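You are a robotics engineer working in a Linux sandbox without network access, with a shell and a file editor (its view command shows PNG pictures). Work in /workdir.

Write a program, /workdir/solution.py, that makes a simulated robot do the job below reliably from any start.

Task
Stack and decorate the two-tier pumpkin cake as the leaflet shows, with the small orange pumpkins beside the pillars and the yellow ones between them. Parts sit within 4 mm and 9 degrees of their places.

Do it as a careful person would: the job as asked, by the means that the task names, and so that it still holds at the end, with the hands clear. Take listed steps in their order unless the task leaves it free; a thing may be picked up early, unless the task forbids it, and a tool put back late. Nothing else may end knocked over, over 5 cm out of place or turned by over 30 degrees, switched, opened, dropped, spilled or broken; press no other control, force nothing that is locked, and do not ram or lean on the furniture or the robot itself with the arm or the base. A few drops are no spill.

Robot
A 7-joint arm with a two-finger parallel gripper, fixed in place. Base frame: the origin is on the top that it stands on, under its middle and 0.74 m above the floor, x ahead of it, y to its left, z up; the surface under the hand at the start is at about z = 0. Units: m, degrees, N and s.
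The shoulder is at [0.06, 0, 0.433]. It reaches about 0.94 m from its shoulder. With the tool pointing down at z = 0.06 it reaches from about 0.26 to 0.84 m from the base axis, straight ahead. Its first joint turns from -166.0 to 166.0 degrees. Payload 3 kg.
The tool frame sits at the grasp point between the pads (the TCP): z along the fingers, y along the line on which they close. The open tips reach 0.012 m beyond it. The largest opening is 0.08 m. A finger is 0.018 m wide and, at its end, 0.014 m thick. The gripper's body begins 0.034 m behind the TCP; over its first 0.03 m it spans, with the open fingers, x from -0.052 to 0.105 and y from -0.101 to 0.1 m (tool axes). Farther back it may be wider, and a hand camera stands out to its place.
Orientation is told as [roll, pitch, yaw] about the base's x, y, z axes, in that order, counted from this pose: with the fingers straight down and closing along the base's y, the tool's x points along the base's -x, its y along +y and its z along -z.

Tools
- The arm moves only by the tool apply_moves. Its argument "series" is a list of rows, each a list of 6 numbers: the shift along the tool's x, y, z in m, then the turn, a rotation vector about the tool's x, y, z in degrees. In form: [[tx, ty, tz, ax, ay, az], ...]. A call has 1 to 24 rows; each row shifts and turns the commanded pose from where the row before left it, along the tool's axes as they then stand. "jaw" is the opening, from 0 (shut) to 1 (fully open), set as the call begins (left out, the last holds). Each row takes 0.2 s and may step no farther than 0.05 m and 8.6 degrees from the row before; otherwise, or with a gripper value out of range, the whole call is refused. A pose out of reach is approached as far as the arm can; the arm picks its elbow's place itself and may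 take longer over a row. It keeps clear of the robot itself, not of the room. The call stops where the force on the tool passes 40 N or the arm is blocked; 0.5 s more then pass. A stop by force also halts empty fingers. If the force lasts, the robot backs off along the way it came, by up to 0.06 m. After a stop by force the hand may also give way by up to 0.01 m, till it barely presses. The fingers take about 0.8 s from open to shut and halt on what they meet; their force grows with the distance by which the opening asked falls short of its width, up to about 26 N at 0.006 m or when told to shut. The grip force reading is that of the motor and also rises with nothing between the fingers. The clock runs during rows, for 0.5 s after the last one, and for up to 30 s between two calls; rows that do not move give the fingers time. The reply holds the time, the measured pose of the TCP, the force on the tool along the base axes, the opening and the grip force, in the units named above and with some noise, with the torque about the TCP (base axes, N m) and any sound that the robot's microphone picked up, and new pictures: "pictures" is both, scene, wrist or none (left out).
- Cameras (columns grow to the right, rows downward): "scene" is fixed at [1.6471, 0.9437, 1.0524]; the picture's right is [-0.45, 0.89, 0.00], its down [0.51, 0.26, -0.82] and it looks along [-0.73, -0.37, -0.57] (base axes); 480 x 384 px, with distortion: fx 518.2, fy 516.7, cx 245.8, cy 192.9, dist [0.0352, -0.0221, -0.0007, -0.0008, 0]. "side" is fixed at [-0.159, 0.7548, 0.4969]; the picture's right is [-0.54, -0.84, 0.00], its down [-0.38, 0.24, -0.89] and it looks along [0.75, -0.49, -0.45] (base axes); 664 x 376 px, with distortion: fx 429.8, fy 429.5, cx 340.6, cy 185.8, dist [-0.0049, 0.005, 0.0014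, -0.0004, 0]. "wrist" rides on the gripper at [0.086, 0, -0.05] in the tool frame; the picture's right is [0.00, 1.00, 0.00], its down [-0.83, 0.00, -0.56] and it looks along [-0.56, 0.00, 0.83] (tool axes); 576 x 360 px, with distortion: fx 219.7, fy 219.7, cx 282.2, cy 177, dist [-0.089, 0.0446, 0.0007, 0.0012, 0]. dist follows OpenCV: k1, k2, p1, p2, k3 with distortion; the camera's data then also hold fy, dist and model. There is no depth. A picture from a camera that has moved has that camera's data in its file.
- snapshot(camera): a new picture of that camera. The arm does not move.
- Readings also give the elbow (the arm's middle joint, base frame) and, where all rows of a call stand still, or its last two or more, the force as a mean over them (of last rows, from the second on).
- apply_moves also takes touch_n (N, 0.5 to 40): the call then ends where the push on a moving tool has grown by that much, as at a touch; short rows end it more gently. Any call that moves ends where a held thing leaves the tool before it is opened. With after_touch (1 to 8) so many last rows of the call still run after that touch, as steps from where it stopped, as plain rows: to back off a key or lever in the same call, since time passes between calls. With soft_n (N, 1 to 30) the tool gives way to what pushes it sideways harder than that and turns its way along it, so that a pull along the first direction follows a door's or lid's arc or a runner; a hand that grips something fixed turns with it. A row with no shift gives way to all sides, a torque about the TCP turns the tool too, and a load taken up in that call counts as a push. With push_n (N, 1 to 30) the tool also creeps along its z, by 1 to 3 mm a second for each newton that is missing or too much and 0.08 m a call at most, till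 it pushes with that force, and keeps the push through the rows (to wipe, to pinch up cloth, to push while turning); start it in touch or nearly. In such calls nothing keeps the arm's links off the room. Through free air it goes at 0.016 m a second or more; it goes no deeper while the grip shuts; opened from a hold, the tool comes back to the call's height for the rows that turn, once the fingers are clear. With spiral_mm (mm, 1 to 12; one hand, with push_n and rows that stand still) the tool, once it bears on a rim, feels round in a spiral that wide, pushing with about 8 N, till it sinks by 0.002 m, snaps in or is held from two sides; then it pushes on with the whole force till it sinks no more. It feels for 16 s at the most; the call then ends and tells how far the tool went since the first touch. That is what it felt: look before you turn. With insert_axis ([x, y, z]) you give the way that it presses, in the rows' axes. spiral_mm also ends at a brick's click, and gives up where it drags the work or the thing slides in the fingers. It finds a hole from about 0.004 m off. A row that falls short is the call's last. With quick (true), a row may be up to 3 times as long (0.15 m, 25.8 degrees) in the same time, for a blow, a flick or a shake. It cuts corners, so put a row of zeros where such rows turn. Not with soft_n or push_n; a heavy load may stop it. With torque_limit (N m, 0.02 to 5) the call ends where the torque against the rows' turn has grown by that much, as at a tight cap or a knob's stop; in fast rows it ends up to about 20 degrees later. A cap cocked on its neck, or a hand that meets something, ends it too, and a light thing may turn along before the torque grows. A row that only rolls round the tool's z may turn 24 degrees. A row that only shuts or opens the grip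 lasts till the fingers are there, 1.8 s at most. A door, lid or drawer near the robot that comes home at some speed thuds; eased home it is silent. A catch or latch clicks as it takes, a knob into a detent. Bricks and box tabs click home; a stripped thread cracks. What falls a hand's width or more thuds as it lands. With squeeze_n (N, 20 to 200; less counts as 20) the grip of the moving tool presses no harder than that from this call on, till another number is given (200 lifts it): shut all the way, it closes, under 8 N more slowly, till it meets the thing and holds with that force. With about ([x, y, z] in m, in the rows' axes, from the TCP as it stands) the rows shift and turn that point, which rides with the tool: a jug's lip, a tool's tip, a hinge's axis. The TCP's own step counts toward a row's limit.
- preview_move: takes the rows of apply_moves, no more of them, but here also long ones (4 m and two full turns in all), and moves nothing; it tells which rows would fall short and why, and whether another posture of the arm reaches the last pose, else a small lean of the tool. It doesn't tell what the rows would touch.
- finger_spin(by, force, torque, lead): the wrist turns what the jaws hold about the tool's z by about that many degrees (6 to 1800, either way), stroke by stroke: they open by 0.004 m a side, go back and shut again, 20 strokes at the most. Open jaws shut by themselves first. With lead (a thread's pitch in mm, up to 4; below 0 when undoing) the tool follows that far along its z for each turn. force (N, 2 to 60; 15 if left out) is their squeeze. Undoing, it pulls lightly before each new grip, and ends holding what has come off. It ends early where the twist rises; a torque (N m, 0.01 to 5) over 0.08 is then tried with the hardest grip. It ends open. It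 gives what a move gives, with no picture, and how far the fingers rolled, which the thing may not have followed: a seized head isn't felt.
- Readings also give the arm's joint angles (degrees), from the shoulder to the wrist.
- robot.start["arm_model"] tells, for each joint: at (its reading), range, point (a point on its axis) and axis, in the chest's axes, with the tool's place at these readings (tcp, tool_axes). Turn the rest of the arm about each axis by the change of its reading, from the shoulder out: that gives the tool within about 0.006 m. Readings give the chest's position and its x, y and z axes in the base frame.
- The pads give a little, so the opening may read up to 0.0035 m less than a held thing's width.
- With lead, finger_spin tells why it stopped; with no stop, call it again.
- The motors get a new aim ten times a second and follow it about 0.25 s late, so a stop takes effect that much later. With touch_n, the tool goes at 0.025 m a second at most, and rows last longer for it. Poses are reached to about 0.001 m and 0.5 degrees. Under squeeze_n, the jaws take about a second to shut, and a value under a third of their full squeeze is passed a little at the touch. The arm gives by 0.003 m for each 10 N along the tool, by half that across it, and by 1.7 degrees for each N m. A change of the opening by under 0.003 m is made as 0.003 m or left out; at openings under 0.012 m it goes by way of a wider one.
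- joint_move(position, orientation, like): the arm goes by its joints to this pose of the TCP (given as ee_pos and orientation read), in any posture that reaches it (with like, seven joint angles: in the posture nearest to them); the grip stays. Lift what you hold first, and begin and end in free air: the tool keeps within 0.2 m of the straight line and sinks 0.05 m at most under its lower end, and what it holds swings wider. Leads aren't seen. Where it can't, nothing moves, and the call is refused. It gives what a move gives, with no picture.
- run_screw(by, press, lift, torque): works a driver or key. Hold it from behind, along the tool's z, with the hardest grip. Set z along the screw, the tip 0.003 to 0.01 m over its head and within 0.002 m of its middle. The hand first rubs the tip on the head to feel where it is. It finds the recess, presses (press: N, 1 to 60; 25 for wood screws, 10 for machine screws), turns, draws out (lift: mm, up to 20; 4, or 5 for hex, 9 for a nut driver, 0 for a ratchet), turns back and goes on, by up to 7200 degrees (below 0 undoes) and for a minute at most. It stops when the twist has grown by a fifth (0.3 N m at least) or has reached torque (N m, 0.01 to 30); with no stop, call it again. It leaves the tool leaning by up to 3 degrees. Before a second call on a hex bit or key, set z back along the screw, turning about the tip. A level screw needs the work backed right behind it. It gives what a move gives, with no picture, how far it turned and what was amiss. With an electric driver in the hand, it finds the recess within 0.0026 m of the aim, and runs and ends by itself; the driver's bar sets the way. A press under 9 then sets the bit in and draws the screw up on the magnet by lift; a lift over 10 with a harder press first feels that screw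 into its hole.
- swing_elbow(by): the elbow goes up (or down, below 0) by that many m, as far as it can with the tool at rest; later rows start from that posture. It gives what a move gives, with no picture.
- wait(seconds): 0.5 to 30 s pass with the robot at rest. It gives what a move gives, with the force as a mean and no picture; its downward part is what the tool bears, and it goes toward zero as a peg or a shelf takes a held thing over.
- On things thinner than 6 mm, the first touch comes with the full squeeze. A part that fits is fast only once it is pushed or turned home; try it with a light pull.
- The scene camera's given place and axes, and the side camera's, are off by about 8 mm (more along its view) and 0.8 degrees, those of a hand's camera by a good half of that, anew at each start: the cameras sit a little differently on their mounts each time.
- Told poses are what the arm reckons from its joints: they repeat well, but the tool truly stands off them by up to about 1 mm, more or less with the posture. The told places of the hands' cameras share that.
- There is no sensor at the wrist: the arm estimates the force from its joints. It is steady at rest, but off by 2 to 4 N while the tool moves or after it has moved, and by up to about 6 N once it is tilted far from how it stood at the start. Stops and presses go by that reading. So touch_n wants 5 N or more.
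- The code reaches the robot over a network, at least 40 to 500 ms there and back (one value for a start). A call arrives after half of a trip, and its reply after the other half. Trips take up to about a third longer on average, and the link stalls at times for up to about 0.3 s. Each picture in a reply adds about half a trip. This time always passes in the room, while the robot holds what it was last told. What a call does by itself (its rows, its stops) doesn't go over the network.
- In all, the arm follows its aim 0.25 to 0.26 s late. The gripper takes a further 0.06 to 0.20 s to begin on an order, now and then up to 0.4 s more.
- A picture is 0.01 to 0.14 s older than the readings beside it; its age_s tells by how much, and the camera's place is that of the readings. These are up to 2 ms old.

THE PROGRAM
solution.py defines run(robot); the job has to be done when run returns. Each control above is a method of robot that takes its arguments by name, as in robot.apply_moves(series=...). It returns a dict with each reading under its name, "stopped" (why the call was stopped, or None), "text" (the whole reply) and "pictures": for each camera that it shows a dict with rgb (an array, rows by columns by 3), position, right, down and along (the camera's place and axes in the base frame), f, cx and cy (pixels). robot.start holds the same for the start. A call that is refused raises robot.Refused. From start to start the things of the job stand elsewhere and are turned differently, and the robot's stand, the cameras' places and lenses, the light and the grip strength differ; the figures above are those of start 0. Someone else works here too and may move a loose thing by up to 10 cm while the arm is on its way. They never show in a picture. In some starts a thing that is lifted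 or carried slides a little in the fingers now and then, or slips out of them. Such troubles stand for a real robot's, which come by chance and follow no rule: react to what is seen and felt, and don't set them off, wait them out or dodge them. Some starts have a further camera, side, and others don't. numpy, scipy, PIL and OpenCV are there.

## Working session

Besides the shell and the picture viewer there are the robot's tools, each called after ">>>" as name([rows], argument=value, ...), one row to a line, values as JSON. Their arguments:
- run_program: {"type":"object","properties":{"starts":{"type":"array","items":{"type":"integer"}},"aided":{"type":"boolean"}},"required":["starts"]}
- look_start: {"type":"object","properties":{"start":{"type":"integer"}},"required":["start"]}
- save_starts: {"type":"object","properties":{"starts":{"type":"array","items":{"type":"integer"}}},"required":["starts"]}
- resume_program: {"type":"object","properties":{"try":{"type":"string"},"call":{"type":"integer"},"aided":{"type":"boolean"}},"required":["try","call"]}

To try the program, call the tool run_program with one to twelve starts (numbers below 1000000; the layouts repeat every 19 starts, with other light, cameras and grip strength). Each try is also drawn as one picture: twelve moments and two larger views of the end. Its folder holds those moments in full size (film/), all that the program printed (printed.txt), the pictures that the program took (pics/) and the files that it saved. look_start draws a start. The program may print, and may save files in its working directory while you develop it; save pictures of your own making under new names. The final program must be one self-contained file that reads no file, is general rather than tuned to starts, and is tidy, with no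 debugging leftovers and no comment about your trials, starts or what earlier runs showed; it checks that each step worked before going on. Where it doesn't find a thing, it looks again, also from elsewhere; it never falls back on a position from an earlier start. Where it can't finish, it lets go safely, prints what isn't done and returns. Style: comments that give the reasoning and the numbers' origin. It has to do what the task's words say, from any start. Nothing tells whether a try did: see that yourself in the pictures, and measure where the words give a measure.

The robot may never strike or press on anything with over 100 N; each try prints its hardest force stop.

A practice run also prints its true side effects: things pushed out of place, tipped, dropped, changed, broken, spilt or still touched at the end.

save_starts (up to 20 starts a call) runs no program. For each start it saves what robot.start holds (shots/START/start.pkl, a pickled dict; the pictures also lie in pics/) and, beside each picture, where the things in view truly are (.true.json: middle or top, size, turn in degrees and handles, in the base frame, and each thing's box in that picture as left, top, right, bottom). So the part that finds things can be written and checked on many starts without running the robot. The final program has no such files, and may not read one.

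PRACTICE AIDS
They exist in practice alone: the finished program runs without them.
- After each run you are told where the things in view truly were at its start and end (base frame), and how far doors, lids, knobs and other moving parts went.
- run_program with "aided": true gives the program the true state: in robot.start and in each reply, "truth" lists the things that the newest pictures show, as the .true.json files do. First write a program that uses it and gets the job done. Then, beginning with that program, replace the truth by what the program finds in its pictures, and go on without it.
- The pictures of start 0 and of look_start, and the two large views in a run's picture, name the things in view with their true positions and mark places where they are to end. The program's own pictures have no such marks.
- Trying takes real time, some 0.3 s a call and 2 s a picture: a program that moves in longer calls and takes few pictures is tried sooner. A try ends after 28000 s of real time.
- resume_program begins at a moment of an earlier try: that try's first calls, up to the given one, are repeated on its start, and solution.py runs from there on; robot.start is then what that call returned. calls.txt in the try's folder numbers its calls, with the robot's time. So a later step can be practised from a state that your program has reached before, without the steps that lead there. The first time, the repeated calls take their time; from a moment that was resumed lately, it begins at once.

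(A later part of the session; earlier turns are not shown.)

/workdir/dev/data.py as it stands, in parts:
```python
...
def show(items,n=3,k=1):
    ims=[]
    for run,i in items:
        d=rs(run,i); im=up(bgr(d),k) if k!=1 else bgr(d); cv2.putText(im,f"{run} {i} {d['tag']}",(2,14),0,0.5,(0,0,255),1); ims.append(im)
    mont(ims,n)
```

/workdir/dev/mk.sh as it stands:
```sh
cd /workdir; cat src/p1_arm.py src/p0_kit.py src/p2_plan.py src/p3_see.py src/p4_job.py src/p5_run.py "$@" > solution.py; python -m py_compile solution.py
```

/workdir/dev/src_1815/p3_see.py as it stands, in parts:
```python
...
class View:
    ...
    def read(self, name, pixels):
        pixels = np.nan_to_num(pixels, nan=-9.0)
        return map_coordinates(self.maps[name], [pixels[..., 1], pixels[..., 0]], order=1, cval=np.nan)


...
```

```bash
cd /workdir; sed -n 1,330p src/p3_see.py
```

```text
# ------------------------------------------------------------------------------------ seeing

def ramp(x, low, high):
    return np.clip((x - low) / (high - low), 0, 1)


def circle(radius, z, count=12):
    a = np.linspace(0, 2 * np.pi, count, endpoint=False)
    return np.c_[radius * np.cos(a), radius * np.sin(a), np.full(count, z)]


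class View:
    """A picture as maps of colour and shade, blank where `hidden` (groups of balls) is in the way.

    Colours are judged by warmth, (R - B) / (R + B), which doesn't change with the light's
    strength: blue boards -0.3, white 0.05, icing 0.15, wood 0.3, sponge 0.5, sugar pumpkins 0.65.
    """

    def __init__(self, picture, mount=np.zeros(6), hidden=()):
        self.told = np.array(picture['position']), np.array([picture[k] for k in ('right', 'down', 'along')]).T
        self.focal, self.centre = np.array([picture['f'], picture['fy']]), np.array([picture['cx'], picture['cy']])
        self.distortion = np.array(picture['dist'], float)
        self.remount(mount)
        rgb = cv2.GaussianBlur(picture['rgb'].astype(np.float32), (0, 0), 0.6) + 2
        for balls in hidden:
            corners = (balls[:, None, :3] + balls[:, None, 3:] * np.vstack([self.axes.T, -self.axes.T])).reshape(-1, 3)
            outline = self.pixels(corners)
            outline = outline[np.isfinite(outline[:, 0])].astype(np.int32)
            if len(outline):
                cv2.fillConvexPoly(rgb, cv2.convexHull(outline), (np.nan,) * 3)
        red, green, blue = np.moveaxis(rgb, 2, 0)
        grey, warmth = rgb.mean(axis=2), (red - blue) / (red + blue)
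        neutral = ramp(warmth, -0.12, -0.04) * ramp(warmth, 0.28, 0.21)
        self.maps = {
            'blue': ramp(warmth, -0.05, -0.15), 'warm': ramp(warmth, 0.02, 0.14),
            'vivid': ramp(warmth, 0.40, 0.50), 'neutral': neutral,
            'pale': neutral * ramp(grey / np.nanpercentile(grey, 85), 0.5, 0.7),
            'red': ramp(green / red, 0.72, 0.60),               # orange 0.5, sponge 0.55, yellow 0.8
            'shade': -np.log(grey) / 0.5,                       # a hole is at least 0.5 darker in the log
            # Linear in the picture's values, so that a blurred edge stays in its place.
            'gloom': -grey, 'sugar': 0.6 * red - blue * 1.4, 'cinnamon': red - blue, 'bluish': blue - red,
            'sponge': red * 0.7 - green, 'R': red, 'G': green, 'B': blue}

    def remount(self, mount):
        """`mount`: how far the camera sits off its told place and axes (rad), in its own axes."""
        origin, axes = self.told
        self.origin, self.axes = origin + axes @ mount[:3], axes @ Rotation.from_rotvec(mount[3:]).as_matrix()

    def pixels(self, points):
        """Column and row; NaN behind the camera and far outside the lens's field."""
        local = (np.asarray(points) - self.origin) @ self.axes
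        depth = np.where(local[..., 2] > 0.4 * np.linalg.norm(local, axis=-1), local[..., 2], np.nan)
        x, y = local[..., 0] / depth, local[..., 1] / depth
        k1, k2, p1, p2, k3 = self.distortion
        rr = x * x + y * y
        k = 1 + rr * (k1 + rr * (k2 + rr * k3))
        return np.stack([x * k + 2 * p1 * x * y + p2 * (rr + 2 * x * x),
                         y * k + p1 * (rr + 2 * y * y) + 2 * p2 * x * y], axis=-1) * self.focal + self.centre

    def read(self, name, pixels):
        pixels = np.nan_to_num(pixels, nan=-9.0)
        return map_coordinates(self.maps[name], [pixels[..., 1], pixels[..., 0]], order=1, cval=np.nan)


class SideBySide(View):
    """Pictures laid next to each other, so that one model is fitted to them all."""

    def __init__(self, views):
        self.views, self.width = views, views[0].maps['R'].shape[1]
        self.maps = {name: np.hstack([view.maps[name] for view in views]) for name in 'RGB'}

    def pixels(self, groups):
        """Of one group of points for each picture."""
        return np.vstack([view.pixels(points) + [i * self.width, 0]
                          for i, (view, points) in enumerate(zip(self.views, groups))])


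# A pattern is a list of terms: the map is to be higher by `enough` on the inner points than on the
# outer ones. A point is (x, y, z) from the thing's foot, and then, for the outlines of round things,
# an offset (level, upward) across the line of sight.
Term = namedtuple('Term', 'map inner outer enough', defaults=(None, 1.0))


def across(z, radius, count=10):
    """Points on a circle that faces the camera."""
    return np.c_[np.zeros((count, 2)), np.full(count, z), circle(radius, 0, count)[:, :2]]


def along(heights, offsets=(0.0,)):
    """Points on an upright line, or to both sides of it."""
    return np.array([[0, 0, z, s, 0] for z in heights for s in offsets])


def match(view, pattern, poses):
    """How well the pattern fits at each pose (x, y, yaw), from 0 to 1: the product of its terms."""
    scores = np.ones(len(poses))

    def mean(name, points, poses):
        c, s = np.cos(np.radians(poses[:, 2:])), np.sin(np.radians(poses[:, 2:]))
        x, y, z = points[:, :3].T
        world = np.stack([poses[:, :1] + c * x - s * y, poses[:, 1:2] + s * x + c * y, z + 0 * c], axis=-1)
        if points.shape[1] == 5:
            sight = unit(world - view.origin)
            level = unit(np.cross(sight, UP) + 1e-9)
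            world = world + points[:, 3:4] * level + points[:, 4:5] * np.cross(level, sight)
        values = view.read(name, view.pixels(world))
        seen = np.isfinite(values).sum(axis=1)
        return np.where(seen >= 0.3 * len(points), np.nansum(values, axis=1) / seen.clip(1), np.nan)

    for name, inner, outer, enough in pattern:
        alive = np.flatnonzero(scores > 0.05)
        for some in np.array_split(alive, len(alive) // 4000 + 1):
            contrast = mean(name, inner, poses[some]) - (0 if outer is None else mean(name, outer, poses[some]))
            scores[some] *= np.tanh(1.5 * np.nan_to_num(contrast).clip(0) / enough) / np.tanh(1.5)
    return scores


def grid(middle, reach, step, yaws=(0.0,)):
    ticks = np.arange(-round(reach / step), round(reach / step) + 1) * step
    return np.stack(np.meshgrid(middle[0] + ticks, middle[1] + ticks, yaws), axis=-1).reshape(-1, 3)


def search(view, pattern, poses, step, turn=0.0, least=0.25, spacing=0.03, count=1):
    """The best poses that lie `spacing` apart, each refined; a list of (place, yaw, score)."""
    scores, found = match(view, pattern, poses), []
    while len(found) < count and len(scores) and scores.max() > 0.6 * least:
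        pose = poses[scores.argmax()]
        scores[np.hypot(*(poses[:, :2] - pose[:2]).T) < spacing] = 0
        for fraction in (0.5, 0.25):
            yaws = pose[2] + np.unique(turn * fraction * np.arange(-2, 3))
            near = grid(pose, 2 * fraction * step, fraction * step, yaws)
            fits = match(view, pattern, near)
            pose = near[fits > 0.98 * fits.max() - 1e-9].mean(axis=0)
        if fits.max() > least:
            found.append((at_height(pose, 0), pose[2], fits.max()))
    return sorted(found, key=lambda f: -f[2])


def steepness(view, name, pixels, normals, span):
    """Quarter-pixel steps across each edge, and how steeply the map falls there.

    With no map named, any change of colour counts.
    """
    steps = np.arange(-span - 1.5, span + 1.6, 0.25)
    falls = [-gaussian_filter1d(view.read(name, pixels[:, None] + steps[:, None] * normals[:, None]), 2, order=1)
             for name in ([name] if name else 'RGB')]
    return steps[6:-6], (falls[0] if name else np.linalg.norm(falls, axis=0) / 3 ** 0.5)[:, 6:-6]


def fit_edges(view, name, outline, spreads, span):
    """Moves a model till its edges lie where the map falls most steeply outward.

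    outline(x) gives pixels and outward normals for the offsets x, whose likely sizes are `spreads`.
    Returns x and the share of the edge points that found their edge, or (None, 0).
    """
    spreads = np.array(spreads)
    x = np.zeros(len(spreads))
    for span in (span, min(span, 3.0), 2.0):
        pixels, normals = outline(x)
        steps, falls = steepness(view, name, pixels, normals, span)
        seen = np.isfinite(falls).all(axis=1)
        if seen.sum() < 0.4 * len(seen):
            return None, 0.0
        falls = falls[seen]
        peaks = falls.max(axis=1)
        top = (falls - 0.7 * peaks[:, None]).clip(0) * (np.abs(steps - steps[falls.argmax(axis=1), None]) < 2)
        offsets = top @ steps / (top.sum(axis=1) + 1e-9)
        clear = peaks > max(0.6, 0.2 * np.median(peaks))        # 0.6 a quarter pixel is twice the grain
        slopes = np.stack([((outline(x + 0.1 * s)[0] - pixels) * normals).sum(axis=1)[seen] / 0.1
                           for s in np.diag(spreads)], axis=1)
        change, tolerance = np.zeros(len(x)), span
        for _ in range(8):
            weights = clear / (1 + ((offsets - slopes @ change) / tolerance) ** 2) ** 2 / 0.5 ** 2
            change = np.linalg.solve(slopes.T * weights @ slopes + np.eye(len(x)),
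                                     slopes.T * weights @ offsets - x / spreads)
            tolerance = max(1.0, 0.7 * tolerance)
        x = x + change * spreads
    return x, np.mean(clear & (np.abs(offsets - slopes @ change) < 1.2))


def edge_normals(pixels, beside, beyond):
    """Outward normals, given a second pixel on each edge and one outside it."""
    normals = unit((beside - pixels) @ [[0, 1], [-1, 0]])
    return normals * np.sign((normals * (beyond - pixels)).sum(axis=1, keepdims=True))


COMPASS = circle(1, 0, 28)[:, :2]


def fit_body(view, name, cloud, moves, spread):
    """The outline of a convex body, which may be off by `spread` along each of the vectors `moves`.

    Returns the shift, or None if the picture doesn't show that outline there in about its size.
    """
    pixels = view.pixels(cloud)
    if not np.isfinite(pixels).all():
        return None
    extremes = cloud[(pixels @ COMPASS.T).argmax(axis=0)]
    size = np.ptp(pixels, axis=0).min() / 2
    scale = view.focal[0] / np.linalg.norm(cloud.mean(axis=0) - view.origin)
    x, share = fit_edges(view, name, lambda x: (view.pixels(extremes + x[1:] @ moves) + x[0] * COMPASS, COMPASS),
                         [1.0] + [spread] * len(moves), np.clip(spread * scale, 2.0, max(2.5, size)))
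    return x[1:] @ moves if share > 0.65 and abs(x[0]) < 0.8 + 0.15 * size else None


LEVEL = np.eye(3)[:2]


def fit_hole(view, middle, radius, spread=0.002):
    """A dark round hole near `middle`, at that height."""
    shift = fit_body(view, 'gloom', middle + circle(radius, 0, 72), LEVEL, spread)
    return None if shift is None else middle + shift


def find_hole(view, middle, radius, reach):
    pattern = [Term('shade', circle(0.4 * radius, middle[2], 5), circle(radius + 0.0018, middle[2]))]
    for place, _, _ in search(view, pattern, grid(middle, reach, radius / 2), radius / 2, least=0.55):
        return fit_hole(view, at_height(place, middle[2]), radius)
    return None


# ------------------------------------------------------------------------- finding the things

def belly(kind):
    """The height of a pumpkin's middle in its holder, and half its height without the stem."""
    top = kind.top - (0.004 if kind is not LARGE else 0.0)
    return (kind.holder + top) / 2, (top - kind.holder) / 2


def part_cloud(kind):
    """What gives a part's outline, as it stands in its holder, and the map that shows it."""
    if kind is PILLAR:
        return 'gloom', circle(PILLAR_MOUTH, kind.top, 72)
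    if kind is STICK:
        return 'cinnamon', np.vstack([circle(kind.radius, z, 48) for z in (kind.holder, kind.top)])
    middle, half = belly(kind)
    return 'sugar', np.vstack([circle(kind.radius * np.cos(a), middle + half * np.sin(a), 48)
                               for a in np.linspace(-1.5, 1.5, 25)])


def part_pattern(kind):
    if kind is PILLAR:
        shaft = np.linspace(0.05, 0.11, 4)
        return [Term('shade', circle(0.002, kind.top, 4), circle(0.0065, kind.top, 8)),
                Term('pale', circle(0.0065, kind.top, 8), None, 0.6),       # unlike the stick beside the black plate
                Term('neutral', along(shaft), along(shaft, (-0.012, 0.012))),
                Term('blue', circle(0.016, kind.holder - 0.008, 8), None, 0.6)]
    if kind is STICK:
        return [Term('warm', along((0.038, 0.044, 0.05), (-0.001, 0.001)), across(0.044, 0.011)),
                Term('blue', along((0.035, 0.045), (-0.008, 0.008)))]
    middle = belly(kind)[0]
    return [Term('vivid', across(middle, 0.65 * kind.radius), across(middle, 1.3 * kind.radius))]


def pumpkin_pattern(kind, z, quarters=1):
    """On any ground; `z` is the height of its middle. Judged by quarters, it must stand out all round."""
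    inner, outer = (np.split(across(z, share * kind.radius, 12), quarters) for share in (0.7, 1.3))
    return [Term('vivid', across(z, 0.65 * kind.radius))] + [Term('sugar', *pair, 40.0) for pair in zip(inner, outer)]


def pumpkin_kind(view, shape, middle):
    """Tells the small ones apart by their colour; other kinds stay as they are."""
    if shape not in (ORANGE, YELLOW):
        return shape
    return ORANGE if np.nanmedian(view.read('red', view.pixels(middle + circle(0.008, 0.005)))) > 0.5 else YELLOW


def find_parts(view, kind, poses, count):
    """Parts of that shape in their holders; a list of (kind, place)."""
    name, cloud = part_cloud(kind)
    found = []
    for place, _, _ in search(view, part_pattern(kind), poses, 0.003, least=0.75, spacing=0.02, count=count + 2):
        shift = fit_body(view, name, cloud + place, LEVEL, 0.003)
        if shift is not None and all(apart(place + shift, other) > 0.015 for _, other in found):
            found.append((pumpkin_kind(view, kind, at_height(place + shift, belly(kind)[0])), place + shift))
    return found[:count]


def part_pieces(kind):
    """The part's convex pieces as (radius, height over its lower end) of circles, measured in pictures.

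    The body comes first, then the mouth, end face, hole or stem, then a pumpkin's pick.
    """
    length = kind.top - kind.foot
    if kind is PILLAR:
        return [[(0.0068, 0.0), (0.0078, 0.003), (0.0078, length)], [(PILLAR_MOUTH, length)]]
    if kind is STICK:
        return [[(0.0032, 0.0), (0.003, length)], [(0.003, length)]]
    middle, half = belly(kind)
    body = [((kind.radius + 0.0003) * (1 - abs(s) ** 2.2) ** (1 / 2.2), middle - kind.foot + half * s)
            for s in np.sin(np.linspace(-1.5, 1.5, 19))]
    crown = [(0.004, length - 0.001)] if kind is LARGE else [(0.002, length - 0.004), (0.0015, length)]
    return [body, crown, [(0.001, 0.0), (0.002, 0.002), (0.002, kind.sunk)]]


def part_edges(view, kind, tip, frame):
    """Points on the visible outlines of the pieces, and their normals in the picture."""
    points, normals, body = [], [], None
    for piece in part_pieces(kind):
        cloud = tip + np.vstack([circle(radius, height, 36) for radius, height in piece]) @ frame
        pixels = view.pixels(cloud).astype(np.float32)
        if not np.isfinite(pixels).all():
            return None
        corners = (pixels @ COMPASS.T).argmax(axis=0)
        edges = list(zip(cloud[corners], COMPASS))
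        for a, b in zip(corners, np.roll(corners, -1)):         # long straight sides, a point in 10 pixels
            side = pixels[b] - pixels[a]
            edges += [(point, unit(side[::-1] * [1, -1]))
                      for point in np.linspace(cloud[a], cloud[b], int(np.hypot(*side) / 10) + 1)[1:-1]]
        in_front = piece[0][1] > kind.sunk and (view.origin - cloud[0]) @ frame[2] > 0
        for point, normal in edges:
            if body is None or in_front or cv2.pointPolygonTest(body, view.pixels(point).tolist(), True) < -1.5:
                points.append(point)
                normals.append(normal)
        body = cv2.convexHull(pixels) if body is None else body
    return np.array(points), np.array(normals)


def part_frame(axis, side):
    across_it = unit(np.cross(side, axis))
    return np.array([across_it, np.cross(axis, across_it), axis])


def clearest(views, kind, guesses, count):
    """Those of the guesses (lower end, axis) whose outlines lie on the most edges."""
    def clarity(view, tip, axis):
        edges = part_edges(view, kind, tip, part_frame(axis, view.axes[:, 0]))
        if not edges:
```

View /workdir/runs/210_start300/film.png

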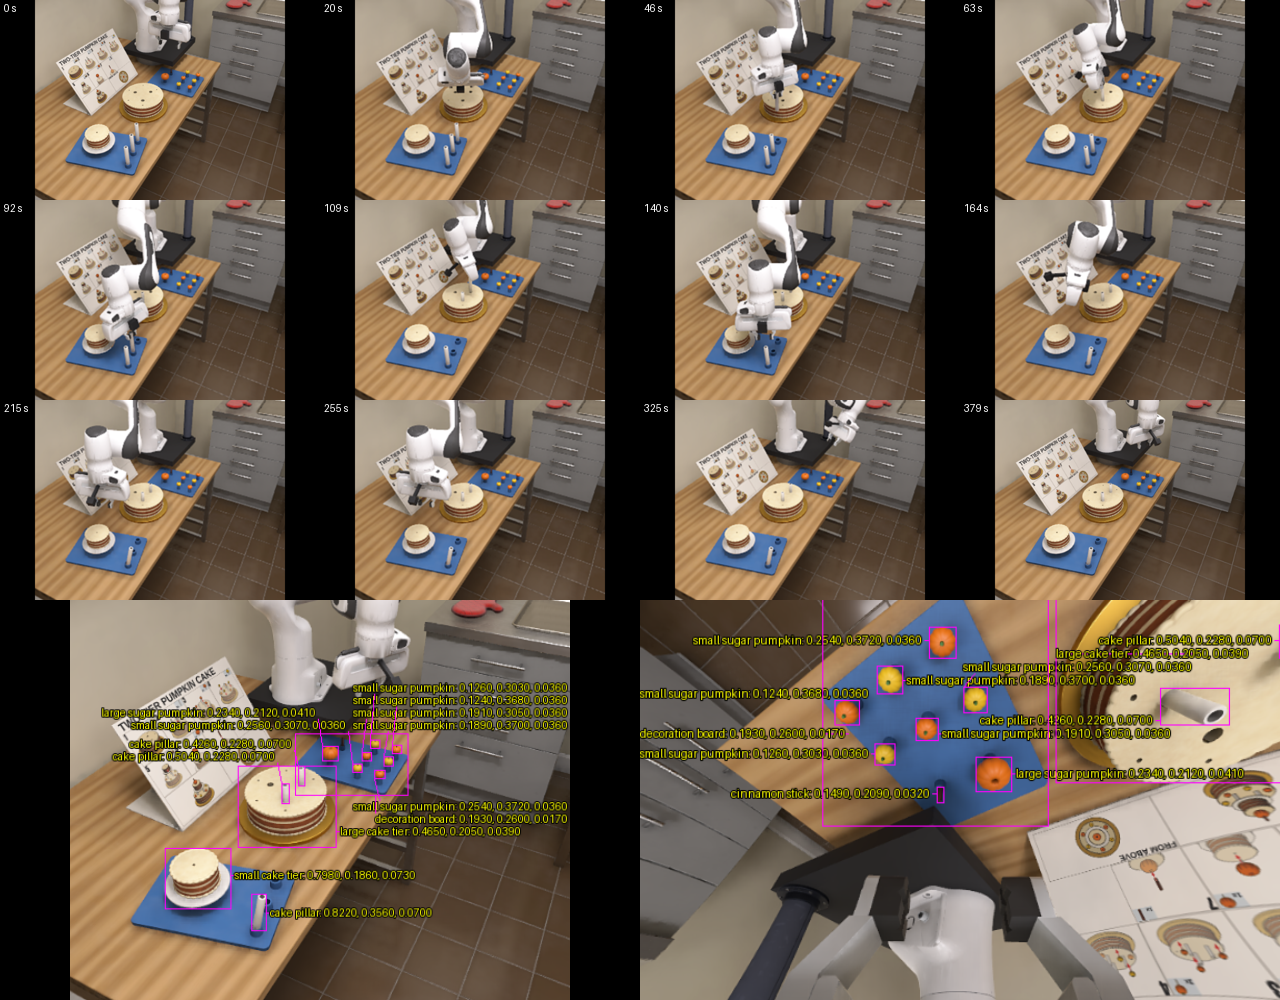

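```bash
cd /workdir; cp solution.py dev/solution_210.py; echo "QUIET=False" > dev/e.py; sh dev/mk.sh dev/debug.py dev/e.py; ls runs/210_start300/pics | wc -l; ls runs/210_start300/film; head -c 1500 runs/210_start300/calls.txt
```

```text
130
00_0s.png
01_20s.png
02_46s.png
03_63s.png
04_92s.png
05_109s.png
06_140s.png
07_164s.png
08_215s.png
09_255s.png
10_325s.png
11_379s.png
1 3.3 s joint_move
2 4.1 s apply_moves
3 7.8 s joint_move
4 8.6 s apply_moves
5 13.3 s joint_move
6 14.1 s apply_moves
7 16.5 s joint_move
8 17.3 s apply_moves
9 20.1 s joint_move
10 20.8 s apply_moves
11 23.1 s joint_move
12 23.9 s apply_moves
13 28.3 s joint_move
14 29.1 s apply_moves
15 32.1 s apply_moves
16 34.6 s joint_move
17 35.4 s apply_moves
18 36.5 s apply_moves
19 37.8 s apply_moves
20 39.2 s apply_moves
21 40.4 s apply_moves
22 41.5 s apply_moves
23 43.6 s joint_move
24 44.9 s joint_move
25 46.3 s joint_move
26 47.6 s joint_move
27 49.0 s joint_move
28 50.4 s joint_move
29 51.1 s apply_moves
30 52.3 s apply_moves
31 53.2 s apply_moves
32 54.0 s apply_moves
33 54.8 s apply_moves
34 56.2 s apply_moves
35 57.4 s apply_moves
36 58.6 s apply_moves
37 59.8 s apply_moves
38 60.9 s apply_moves
39 62.1 s apply_moves
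40 63.3 s apply_moves
41 64.5 s apply_moves
42 65.6 s apply_moves
43 66.8 s apply_moves
44 72.2 s apply_moves
45 77.2 s apply_moves
46 78.6 s apply_moves
47 80.0 s apply_moves
48 81.0 s apply_moves
49 81.7 s apply_moves
50 83.6 s apply_moves
51 86.0 s joint_move
52 86.8 s apply_moves
53 87.8 s apply_moves
54 89.3 s apply_moves
55 90.9 s apply_moves
56 92.0 s apply_moves
57 93.2 s apply_moves
58 94.7 s joint_move
59 95.7 s joint_move
60 96.7 s joint_move
61 97.7 s joint_move
62 98.8 s joint_move
63 99.8 s joint_move
64 100.8 s joint_move
65 101.9 s joint_move
66 102.9 s joint_move
67 104.0 s joint_move
68 104.9 s joint_move
69 105.7 s apply_moves
70 106.8 s appl
```

>>> run_program(starts=[300,305], aided=true)

```text
start 300: the program ran to its end; ended at 695 s after 508 calls; force stops 0; side effects: none; picture: runs/211_start300/film.png
truly, at the start (base frame, m): cake pillar middle [0.698, 0.315, 0.07], turned -166.0 degrees; cake pillar middle [0.762, 0.331, 0.07], turned -166.0 degrees; cake pillar middle [0.825, 0.347, 0.07], turned -166.0 degrees; small sugar pumpkin middle [0.254, 0.372, 0.036], turned -178.0 degrees; small sugar pumpkin middle [0.189, 0.37, 0.036], turned -178.0 degrees; small sugar pumpkin middle [0.191, 0.305, 0.036], turned -178.0 degrees; small sugar pumpkin middle [0.256, 0.307, 0.036], turned -178.0 degrees; small sugar pumpkin middle [0.124, 0.368, 0.036], turned -178.0 degrees; small sugar pumpkin middle [0.126, 0.303, 0.036], turned -178.0 degrees; small cake tier middle [0.798, 0.186, 0.073], turned -166.0 degrees; large sugar pumpkin middle [0.234, 0.212, 0.041], turned -178.0 degrees; cinnamon stick middle [0.149, 0.209, 0.032], turned -178.0 degrees; large cake tier middle [0.465, 0.205, 0.039], turned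 -180.0 degrees; decoration board middle [0.193, 0.26, 0.017], turned -178.0 degrees; cake leaflet middle [0.435, -0.077, 0.133], turned 178.0 degrees
truly, at the end (base frame, m): cake pillar middle [0.465, 0.16, 0.07], turned -54.0 degrees; cake pillar middle [0.504, 0.227, 0.07], turned -118.0 degrees; cake pillar middle [0.426, 0.227, 0.07], turned -50.0 degrees; small sugar pumpkin middle [0.465, 0.124, 0.08], turned 32.0 degrees; small sugar pumpkin middle [0.535, 0.165, 0.08], turned 93.0 degrees; small sugar pumpkin middle [0.395, 0.245, 0.08], turned 167.0 degrees; small sugar pumpkin middle [0.465, 0.286, 0.08], turned -168.0 degrees; small sugar pumpkin middle [0.536, 0.246, 0.08], turned 142.0 degrees; small sugar pumpkin middle [0.395, 0.165, 0.08], turned 77.0 degrees; small cake tier middle [0.464, 0.205, 0.148], turned -60.0 degrees; large sugar pumpkin middle [0.463, 0.205, 0.188], turned 107.0 degrees; cinnamon stick middle [0.463, 0.206, 0.221], turned 133.0 degrees; large cake tier middle [0.465, 0.205, 0.039], turned -180.0 degrees; cake leaflet middle [0.435, -0.077, 0.133], turned 178.0 degrees; decoration board middle [0.193, 0.26, 0.017], turned -178.0 degrees; tier board middle [0.79, 0.22, 0.026], turned -166.0 degrees

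start 305: the program ran to its end; ended at 673 s after 416 calls; force stops 0; side effects: cake pillar on the floor; picture: runs/211_start305/film.png
truly, at the start (base frame, m): cake pillar middle [0.724, -0.263, 0.07], turned 140.0 degrees; cake pillar middle [0.773, -0.305, 0.07], turned 140.0 degrees; cake pillar middle [0.823, -0.348, 0.07], turned 140.0 degrees; small sugar pumpkin middle [0.424, 0.072, 0.036], turned 138.0 degrees; small sugar pumpkin middle [0.376, 0.116, 0.036], turned 138.0 degrees; small sugar pumpkin middle [0.332, 0.068, 0.036], turned 138.0 degrees; small sugar pumpkin middle [0.38, 0.024, 0.036], turned 138.0 degrees; small sugar pumpkin middle [0.328, 0.16, 0.036], turned 138.0 degrees; small sugar pumpkin middle [0.284, 0.112, 0.036], turned 138.0 degrees; small cake tier middle [0.676, -0.42, 0.073], turned 140.0 degrees; large sugar pumpkin middle [0.297, -0.029, 0.041], turned 138.0 degrees; cinnamon stick middle [0.235, 0.028, 0.032], turned 138.0 degrees; large cake tier middle [0.474, -0.184, 0.039], turned 135.0 degrees; decoration board middle [0.302, 0.035, 0.017], turned 138.0 degrees
truly, at the end (base frame, m): cake pillar middle [0.94, -0.022, -0.733], turned 117.0 degrees; cake pillar middle [0.442, -0.216, 0.07], turned -144.0 degrees; cake pillar middle [0.823, -0.348, 0.07], turned 140.0 degrees; small sugar pumpkin middle [0.424, 0.072, 0.036], turned 138.0 degrees; small sugar pumpkin middle [0.376, 0.116, 0.036], turned 138.0 degrees; small sugar pumpkin middle [0.332, 0.068, 0.036], turned 138.0 degrees; small sugar pumpkin middle [0.38, 0.024, 0.036], turned 138.0 degrees; small sugar pumpkin middle [0.328, 0.16, 0.036], turned 138.0 degrees; small sugar pumpkin middle [0.284, 0.112, 0.036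], turned 138.0 degrees; small cake tier middle [0.676, -0.42, 0.073], turned 140.0 degrees; large sugar pumpkin middle [0.297, -0.029, 0.041], turned 138.0 degrees; cinnamon stick middle [0.235, 0.028, 0.032], turned 138.0 degrees; cake leaflet middle [0.275, -0.379, 0.133], turned 134.0 degrees
TROUBLE pick the pillar is not where it was
TROUBLE overview the cake, the leaflet and the two boards were not all found
TROUBLE set_in the pillar stuck in its hole
TROUBLE overview the cake, the leaflet and the two boards were not all found
TROUBLE overview the cake, the leaflet and the two boards were not all found
TROUBLE overview the cake, the leaflet and the two boards were not all found
TROUBLE overview the cake, the leaflet and the two boards were not all found
TROUBLE overview the cake, the leaflet and the two boards were not all found
TROUBLE overview the cake, the leaflet and the two boards were not all found
Stopped: the cake, the leaflet and the two boards were not all found. Not done: pillar, pillar, orange pumpkin, orange pumpkin, orange pumpkin, yellow pumpkin, yellow pumpkin, yellow pumpkin, large pumpkin, cinnamon stick, small tier
```

```bash
cd /workdir; cut -c1-230 runs/211_start305/log.txt; echo; head -20 runs/211_start300/log.txt | cut -c1-200; sed -n 330,650p src/p3_see.py | grep -n "^def \|^[A-Z_]* =" ; cat dev/lib.py dev/data.py | head -90
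```

```text
    0 c0 glance Disc(middle=array([ 0.5, -0.2,  0. ]), yaw=0.0) Pose(middle=array([ 0.4, -0.3,  0. ]), yaw=np.float64(-136.4403556727604))
   30 c16 overview [ 467.3 -173.6    0. ] [ 356.2 -315.4    0. ] [41, 54]
   54 c26 calibrate [ 3.5  3.8 -0.2 -0.1  2.9  3.1] [ 474.7 -184.5    0. ] 224.8
   92 c42 look_at_boards ['orange pumpkin', 'pillar'] 10 True pics 21
   99 c45 TROUBLE in pick the pillar is not where it was pic 21
   99 c45 back_off 
  136 c63 TROUBLE in overview the cake, the leaflet and the two boards were not all found pic 30
  136 c63 back_off 
  167 c79 overview [ 459.8 -175.5    0. ] [ 356.2 -315.4    0. ] [40, 93]
  176 c83 locate_cake [ 474.7 -184.8    0. ] 224.8
  209 c99 look_at_boards ['orange pumpkin', 'pillar'] 10 True pics 49
  221 c107 pick pillar 0.0145 [-22.  53.  -1.  80.   6.  32. -13.]
  231 c115 come_over (array([-0.2, -0.4, -0.3]), 0) slid [ 1.   0.7 -0.5] [0. 0. 0.]
  261 c134 set_in [-0.7  0.6] [0.012, 0.127] 0
  273 c142 pick pillar 0.0145 [-23.  44.   0.  93.  21.  35. -69.]
  282 c150 come_over (array([-6.3,  0.6,  2.3]), 7) slid [13.1 -0.4 -5. ] [-6.4 -0.2  2.1]
  294 c161 enters MISS
  307 c172 enters MISS
  318 c181 enters MISS
  334 c195 enters MISS
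  345 c204 enters MISS
  361 c218    STOP apply_moves stopped in row 4: the force on the tool changed by as much as was aske [0.4, 0.8, 3.4]
  363 c219 TROUBLE in set_in the pillar stuck in its hole pic 54
  366 c220 back_off 
  464 c298 TROUBLE in overview the cake, the leaflet and the two boards were not all found pic 63
  464 c298 back_off 
  477 c311    STOP apply_moves stopped in row 5: the force on the tool changed by as much as was aske [0.9, 0.8, 0.6]
  479 c313    STOP apply_moves stopped in row 4: the force on the tool changed by as much as was aske [1.3, 0.0, 2.0]
  481 c315    STOP apply_moves stopped in row 4: the force on the tool changed by as much as was aske [-0.5, -0.3, 1.6]
  484 c317    STOP apply_moves stopped in row 5: the force on the tool changed by as much as was aske [-0.4, 0.7, 1.7]
  486 c319    STOP apply_moves stopped in row 4: the force on the tool changed by as much as was aske [1.1, 1.0, 0.7]
  488 c321    STOP apply_moves stopped in row 5: the force on the tool changed by as much as was aske [0.2, 0.3, 1.8]
  491 c323    STOP apply_moves stopped in row 4: the force on the tool changed by as much as was aske [0.8, 0.9, 2.8]
  497 c326 put_back 
  533 c344 TROUBLE in overview the cake, the leaflet and the two boards were not all found pic 72
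  533 c344 back_off 
  567 c362 TROUBLE in overview the cake, the leaflet and the two boards were not all found pic 81
  567 c362 back_off 
  602 c380 TROUBLE in overview the cake, the leaflet and the two boards were not all found pic 90
  602 c380 back_off 
  637 c398 TROUBLE in overview the cake, the leaflet and the two boards were not all found pic 99
  637 c398 back_off 
  673 c416 TROUBLE in overview the cake, the leaflet and the two boards were not all found pic 108
  673 c416 back_off 
  673 c416 END cpu 35

    0 c0 glance Disc(middle=array([0.4, 0.2, 0. ]), yaw=0.0) Pose(middle=array([0.4, 0. , 0. ]), yaw=np.float64(-93.79168301556848))
    4 c2 overview [463.  203.3   0. ] [438.3  15.6   0. ] [96, 125]
   21 c10 calibrate [-0.5  0.7  5.1 -6.4  1.9 -3. ] [466.  203.9   0. ] 269.9
   29 c14 look_at_boards [] 11 True pics 7
   43 c22 pick pillar 0.015 [ 26.  43.   0.  98. -15.  26.  39.]
   53 c30 come_over (array([-1.2,  0.3, -0. ]), 0) slid [ 1.3 -0.6  0.3] [0. 0. 0.]
   84 c50 set_in [-0.9  1.1] [0.012, 0.127] 0
   97 c58 pick pillar 0.0149 [ 24.  55.  -1.  74.  18.  44. -64.]
  104 c65 come_over (array([-2.4,  0.4,  0.5]), 0) slid [ 0.3 -0.3 -0.2] [0. 0. 0.]
  135 c85 set_in [-1.1  0.7] [0.012, 0.127] 0
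  148 c93 pick pillar 0.0149 [24. 69.  0. 49.  2. 47. -7.]
  162 c106 come_over (array([-1.7, -0.4,  0.5]), 0) slid [ 1.1  0.4 -0.3] [0. 0. 0.]
  191 c124 set_in [-1.1  0.6] [0.012, 0.127] 0
  206 c132 pick orange pumpkin 0.0242 [ 62.  30.   0. 139. -16.  26. -12.]
  216 c142 come_over (array([ 0.4, -0.2,  0.7]), 0) slid [-0.6  0.6 -1.3] [0. 0. 0.]
  239 c161 set_in [-0.9  1.1] [0.058, 0.102] 0
  254 c171 pick orange pumpkin 0.0243 [ 81.  27.  -1. 147.  -7.  21.  -4.]
  266 c184 come_over (array([-0.7,  0.5,  0.9]), 2) slid [ 0.2 -0.1 -1.9] [0. 0. 0.]
  289 c203 set_in [-0.3  0.8] [0.058, 0.102] 0
  301 c211 pick orange pumpkin 0.0242 [ 66.  24.  -3. 153. -61.  15. -12.]
12:def fit_part(views, kind, guess, side, pivot, spreads):
33:def first_edge(view, steps, rows, least):
41:def pillar_ends(view, p, R, tip, axis):
60:def fit_held(view, kind, p, R, tip, axis):
81:def rod_pattern(kind, z):
92:def find_lying(view, kind, near, reach, ground):
104:def fit_lying(kind, views, middles, yaws):
122:def on_blue(view, poses):
127:CAKE_PATTERN = [Term('pale', np.vstack([circle(r, CAKE_TOP) for r in (0.06, 0.095)]), circle(0.122, CAKE_TOP, 24)),
129:CAKE_FROM_ABOVE = [Term('pale', inner, outer, 0.6)      # an edge in each quarter, unlike a corner of the leaflet
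131:TIER_PATTERN = [Term('pale', circle(0.03, PEDESTAL_TOP + TIER_HEIGHT, 8)),
136:def cake_marks(filled):
142:def sight_marks(view, cake, filled, reach=0.004):
149:def fit_marks(marks, guess):
159:def find_cake(view, near, reach, filled):
176:def find_tier(view, near, reach):
184:def calibrate(views, cakes, filled):
208:def fit_tier(view, middle, axis, squashed=0.0):
241:def sits_on_pillars(view, cake):
248:def board_edges(margin, count):
257:def find_board(view, near):
277:def on_leaflet(across, up):
283:def find_leaflet(view, middle, near=None, least=0.8):
300:def blue_patches(view, middle):
311:def stands_in(view, kind, hole):
import sys,time,warnings
exec(''.join(open(f'/workdir/src/{n}.py').read() for n in ('p1_arm','p0_kit','p2_plan','p3_see','p4_job')))
from data import *
np.set_printoptions(suppress=True,precision=2,linewidth=200)
def fingers(d):
    f=np.vstack([FINGER,[[x,y,-0.046,0.003] for x in(-0.009,0.009) for y in (0.014,0.03)]])+[0,d['w']/2,0,0.0015]
    return [posed(f*[1,s,1,1],d['ee_pos'],d['R']) for s in (1,-1)]
def V(d,mount=np.zeros(6)): return View(d,mount,fingers(d) if 'w' in d else ())
def T(d,name): return [t for t in d['truth'] if t['name']==name]
M=pickle.load(open('/workdir/dev/mounts.pkl','rb'))
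NM={'pillar':'cake pillar','orange pumpkin':'small sugar pumpkin','yellow pumpkin':'small sugar pumpkin','large pumpkin':'large sugar pumpkin','cinnamon stick':'cinnamon stick'}
KIND={k.name:k for k in (PILLAR,ORANGE,YELLOW,LARGE,STICK)}
def patch(d,v,P,r=30,k=3,text=''):
    u=v.pixels(P); im=up(cv2.getRectSubPix(bgr(d),(2*r,2*r),tuple(map(float,u))),k); cv2.drawMarker(im,(r*k,r*k),(0,255,0),0,8,1)
    cv2.putText(im,text,(2,12),0,0.45,(0,0,255),1); return im
import pickle,glob,cv2,numpy as np
from mont import *
def files(s,tag='*'): return sorted(glob.glob(f'/workdir/runs/06[56]_start{s}/s???_{tag}.pkl'))
def load(f):
    d=pickle.load(open(f,'rb')); d['rgb']=cv2.imdecode(d['png'],1); return d
def shots(s,tag='*'): return [load(f) for f in files(s,tag)]
def start(s): return pickle.load(open(f'/workdir/shots/{s}/start.pkl','rb'))
def bgr(d): return d['rgb'][...,::-1].copy()
def rs(run,n):
    d=load(glob.glob(f'/workdir/runs/{run}/s{n:03d}_*.pkl')[0]); return d
def show(items,n=3,k=1):
    ims=[]
    for run,i in items:
        d=rs(run,i); im=up(bgr(d),k) if k!=1 else bgr(d); cv2.putText(im,f"{run} {i} {d['tag']}",(2,14),0,0.5,(0,0,255),1); ims.append(im)
    mont(ims,n)
```

View /workdir/runs/211_start305/film.png

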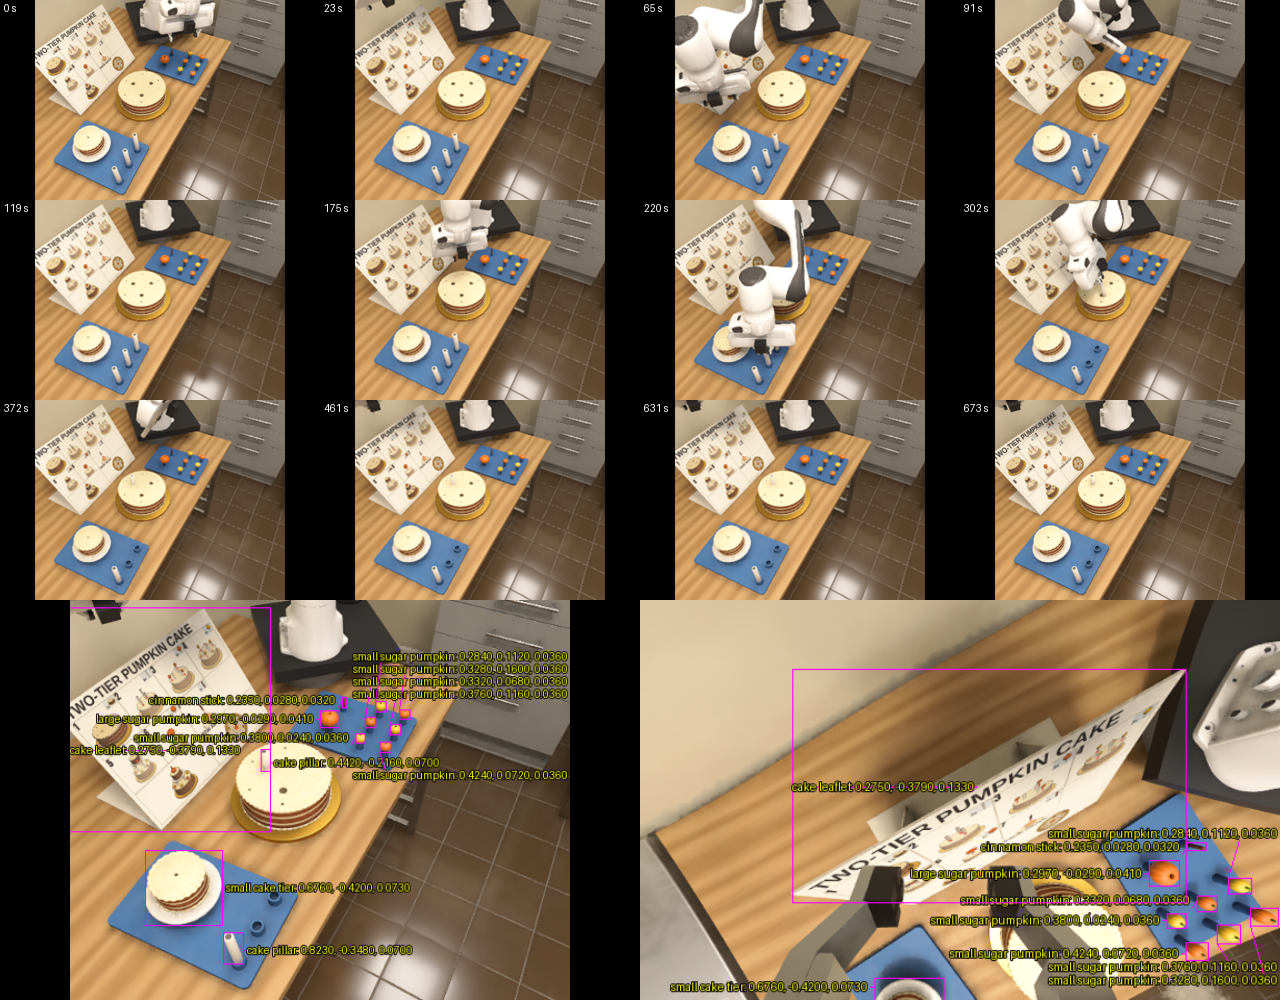

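```bash
cd /workdir/dev; cat > t1.py <<'E'
exec(open('lib.py').read())
show([('211_start305',i) for i in (0,7,9,13,14,21,53,54,55)],3)
E
python t1.py; sed -n 451,650p ../src/p3_see.py
```

```text
def on_blue(view, poses):
    """The poses that have a blue board around them."""
    return poses[match(view, [Term('blue', circle(0.03, BOARD_TOP, 8))], poses) > 0.3]


CAKE_PATTERN = [Term('pale', np.vstack([circle(r, CAKE_TOP) for r in (0.06, 0.095)]), circle(0.122, CAKE_TOP, 24)),
                Term('vivid', circle(0.115, 0.004, 24), None, 0.3)]     # the gold board shows on the near side
CAKE_FROM_ABOVE = [Term('pale', inner, outer, 0.6)      # an edge in each quarter, unlike a corner of the leaflet
                   for inner, outer in zip(*(np.split(circle(r, CAKE_TOP, 24), 4) for r in (0.09, 0.122)))]
TIER_PATTERN = [Term('pale', circle(0.03, PEDESTAL_TOP + TIER_HEIGHT, 8)),
                Term('pale', circle(0.061, PEDESTAL_TOP + PLATE_THICKNESS, 16), circle(0.08, PEDESTAL_TOP, 16), 0.7),
                Term('blue', circle(0.09, 0.03, 16), None, 0.6)]


def cake_marks(filled):
    """The dark round marks of the large tier: (place, height, radius) of empty holes and pillar mouths."""
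    return [(p, PILLAR_TOP, PILLAR_MOUTH) if p in filled else (p, CAKE_TOP, HOLES[p.kind])
            for p in PLACES if p.kind is PILLAR or p not in filled]


def sight_marks(view, cake, filled, reach=0.004):
    """Where the picture shows those marks: {place: point}."""
    points = {place: find_hole(view, at_height(cake.hole(place), z), radius, reach)
              for place, z, radius in cake_marks(filled)}
    return {place: point for place, point in points.items() if point is not None}


def fit_marks(marks, guess):
    """The cake's pose that suits the marks best; one that is over a mm off counts less."""
    def errors(x):
        cake = Disc(at_height(x, 0), x[2])
        return np.ravel([(cake.hole(place) - point)[:2] / 0.001 for place, point in marks.items()])

    x = least_squares(errors, [*guess.middle[:2], guess.yaw], loss='soft_l1').x
    return Disc(at_height(x, 0), x[2])


def find_cake(view, near, reach, filled):
    """The large tier: roughly by its outline, then by its marks and the pumpkins on it."""
    unturned = Disc(np.zeros(3), 0.0)
    marks = [(at_height(unturned.hole(place), z), radius) for place, z, radius in cake_marks(filled)]
    pattern = [Term('shade', np.vstack([p + circle(0.4 * r, 0, round(r / 0.0015)) for p, r in marks]),
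                    np.vstack([p + circle(r + 0.002, 0, round(r / 0.001)) for p, r in marks]))]
    pumpkins = [unturned.hole(place) + 0.01 * UP for place in filled if place.kind is not PILLAR]
    if pumpkins:
        pattern.append(Term('vivid', np.vstack([p + circle(0.006, 0, 4) for p in pumpkins])))
    for rough, _, _ in search(view, CAKE_PATTERN[:1], grid(near, reach, 0.008), 0.008, least=0.5):
        for middle, yaw, _ in search(view, pattern, grid(rough, 0.015, 0.003, np.arange(0, 360, 4)), 0.003, 4):
            seen = sight_marks(view, Disc(middle, yaw), filled, 0.006)
            if len(seen) >= 3:
                return fit_marks(seen, Disc(middle, yaw))
    return None


def find_tier(view, near, reach):
    """The small tier on its pedestal, seen from above: roughly by its plate, then by its hole."""
    for rough, _, _ in search(view, TIER_PATTERN, grid(near, reach, 0.008), 0.008, least=0.7):
        hole = find_hole(view, at_height(rough, PEDESTAL_TOP + TIER_HEIGHT), PICK_HOLE, 0.014)
        return None if hole is None else at_height(hole, 0)
    return None


def calibrate(views, cakes, filled):
    """The camera's mount and the cake's pose that explain the marks in all views, and the misfit.

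    `cakes`: the cake as each view shows it. The mount is told to about 5 mm and 0.5 degrees, each
    pose is off by about 0.4 mm on its own, and a mark is found to 0.15 pixels.
    """
    sightings = []
    for view, cake in zip(views, cakes):
        marks = sight_marks(view, cake._replace(yaw=cakes[0].yaw + wrap(cake.yaw - cakes[0].yaw, 120)), filled, 0.007)
        sightings.append((list(marks), [p[2] for p in marks.values()], view.pixels(list(marks.values()))))

    def errors(x):
        disc, parts = Disc(at_height(x[6:8], 0), x[8]), [x[:3] / 0.005, x[3:6] / 0.008, x[9:] / 0.0004]
        for view, (places, heights, pixels), own in zip(views, sightings, x[9:].reshape(-1, 3)):
            view.remount(x[:6])
            points = np.array([at_height(disc.hole(p), z) for p, z in zip(places, heights)])
            parts.append((view.pixels(points + own) - pixels).ravel() / 0.15)
        return np.concatenate(parts)

    x = np.r_[np.zeros(6), cakes[0].middle[:2], cakes[0].yaw, np.zeros(3 * len(views))]
    fit = least_squares(errors, x, x_scale=np.r_[[0.001] * 8, 0.3, [0.001] * 3 * len(views)], loss='soft_l1', f_scale=2)
    return fit.x[:6], Disc(at_height(fit.x[6:8], 0), fit.x[8]), np.percentile(np.abs(fit.fun), 85)


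def fit_tier(view, middle, axis, squashed=0.0):
    """The small tier seen from the side, by its layers, within 5 mm and 6 degrees of the guess.

    Returns the middle of its underside, its axis and the share of its height lost in a grip, or None.
    """
    to_camera = view.origin - middle
    front = unit(to_camera - (to_camera @ axis) * axis)
    frame = np.array([front, np.cross(axis, front), axis])
    tangent = np.arccos(min(1.0, TIER_RADIUS / (to_camera @ front)))
    # (angle from the front, height, 1 or -1 where the edge faces up or down and 0 on the silhouette)
    edges = np.array([(a, z, s) for z, s in CREAM_EDGES for a in 0.8 * tangent * np.linspace(-1, 1, 7)]
                     + [(s * tangent, z, 0) for z in SPONGE_HEIGHTS for s in (-1, 1)])
    angle, height, upward = edges.T[:, :, None]
    radial = np.c_[np.cos(angle), np.sin(angle), 0 * angle]
    steps = 0, np.where(upward, np.cross(UP, radial), UP), np.where(upward, upward * UP, radial)
    span = max(2.0, 0.004 * view.focal[0] / (np.linalg.norm(to_camera) - TIER_RADIUS / 2))

    def axes(x):
        return Rotation.from_rotvec([x[3], x[4], 0]).as_matrix().T @ frame

    def outline(x):
        points = TIER_RADIUS * radial + (height - (squashed + x[5]) * (height - TIER_HEIGHT / 2)) * UP
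        pixels, beside, beyond = (view.pixels(guess + x[:3] + (points + 0.001 * step) @ axes(x)) for step in steps)
        return pixels, edge_normals(pixels, beside, beyond)

    best, least = None, 0.75
    for guess in middle + 0.004 * np.vstack([np.zeros(3), frame[::-1], -frame[::-1]]):
        x, share = fit_edges(view, 'sponge', outline, [0.004] * 3 + [0.08] * 2 + [0.001 + squashed / 4], span)
        if share > least:
            best, least = (guess + x[:3], axes(x)[2], squashed + x[5]), share
    return best


def sits_on_pillars(view, cake):
    """A peg on a pillar's rim would hold that side 12 mm up, which tilts the tier by 10 degrees."""
    seat = at_height(cake.middle, PILLAR_TOP)
    fit = fit_tier(view, seat, UP)
    return fit is not None and np.linalg.norm(fit[0] - seat) < 0.004 and fit[1][2] > np.cos(np.radians(3))


def board_edges(margin, count):
    """Points `margin` outside the tier board's edges, from its pedestal, and their outward normals."""
    (x0, y0), (x1, y1) = TIER_BOARD
    xs, ys = np.linspace(x0 + 0.02, x1 - 0.02, count), np.linspace(y0 + 0.02, y1 - 0.02, count)
    rows = np.array([(x, y, 0, 0, s, 0) for y, s in ((y0, -1), (y1, 1)) for x in xs]
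                    + [(x, y, 0, s, 0, 0) for x, s in ((x0, -1), (x1, 1)) for y in ys])
    return rows[:, :3] + margin * rows[:, 3:] + BOARD_TOP * UP, rows[:, 3:]


def find_board(view, near):
    """The pedestal's place, and the azimuth from there toward the pillars' end of the board."""
    pattern = [Term('blue', board_edges(-0.012, 10)[0], board_edges(0.016, 10)[0])]
    for middle, yaw, _ in search(view, pattern, grid(near, 0.016, 0.008, np.arange(0, 360, 4)), 0.008, 4, least=0.6):
        points, normals = board_edges(0.0, 14)
        facing = normals @ turned('z', yaw).T @ (view.origin - middle) > (points * normals).sum(axis=1)
        points[facing, 2] = 0.0         # where the board's side shows, the blue ends on the table

        def outline(x):
            origin, axes = middle + at_height(x, 0), turned('z', yaw + x[2])
            pixels, beside, beyond = (view.pixels(origin + (points + step) @ axes.T)
                                      for step in (0, 0.001 * np.cross(normals, UP), 0.001 * normals))
            return pixels, edge_normals(pixels, beside, beyond)

        x, share = fit_edges(view, 'bluish', outline, [0.005, 0.005, 2.0], 6.0)
        if share > 0.6:
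            return Pose(middle + at_height(x, 0), yaw + x[2])
    return None


def on_leaflet(across, up):
    """Points on the leaflet's face, from the middle of its lower edge; it leans back along x."""
    return np.array([[s * np.sin(np.radians(LEAFLET_LEAN)), y, s * np.cos(np.radians(LEAFLET_LEAN))]
                     for y in across for s in up])


def find_leaflet(view, middle, near=None, least=0.8):
    """The middle of the leaflet's lower edge and its yaw. It is white on wood and faces the cake."""
    half, heights = LEAFLET_SIZE[0] / 2, np.linspace(0.02, 0.16, 6)
    row = np.linspace(-half + 0.02, half - 0.02, 16)
    pattern = [Term('neutral', on_leaflet(row, [0.014]), on_leaflet(row, [0]) - [0.014, 0, 0]),
               Term('neutral', on_leaflet([0.014 - half, half - 0.014], heights),
                    on_leaflet([-0.016 - half, half + 0.016], heights))]
    if near:
        poses = grid(near.middle, 0.036, 0.012, near.yaw + np.arange(-8, 9, 4))
    else:
        poses = grid(middle, 0.33, 0.012, np.arange(-32, 33, 4))
        poses[:, 2] += azimuth_of(poses[:, :2].T - middle[:2, None])
    for foot, yaw, _ in search(view, pattern, poses, 0.012, 4, least=least):
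        return Pose(foot, yaw)
    return None


def blue_patches(view, middle):
    """The two boards that flank the cake, each as the points of the table that it covers."""
    poses = grid(middle, 0.5, 0.02)
    side = round(len(poses) ** 0.5)
    blue = view.read('blue', view.pixels(poses + BOARD_TOP * UP)).reshape(side, side) > 0.5
    count, labels = cv2.connectedComponents(cv2.dilate(blue.astype(np.uint8), np.ones((2, 2))))
    patches = [poses[((labels == label) & blue).ravel()] for label in range(1, count)]
    patches = [p for p in patches if len(p) > 25 and apart(p.mean(axis=0), middle) < 0.45]
    return sorted(patches, key=len)[-2:]


def stands_in(view, kind, hole):
    """Whether the picture shows the part where it is when fully sunk into that hole."""
    rise = hole[2] - kind.sunk - kind.foot
    if kind is PILLAR:
        return find_hole(view, at_height(hole, kind.top + rise), PILLAR_MOUTH, 0.003) is not None
    if kind is STICK:
        heights = kind.top + rise - np.array([0.003, 0.008, 0.013])
        pattern = [Term('shade', along(heights, (-0.001, 0.001)), along(heights, (-0.008, 0.008)))]
    else:
        pattern = pumpkin_pattern(kind, belly(kind)[0] + rise)
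    return bool(search(view, pattern, grid(hole, 0.002, 0.002), 0.001, least=0.7))
```

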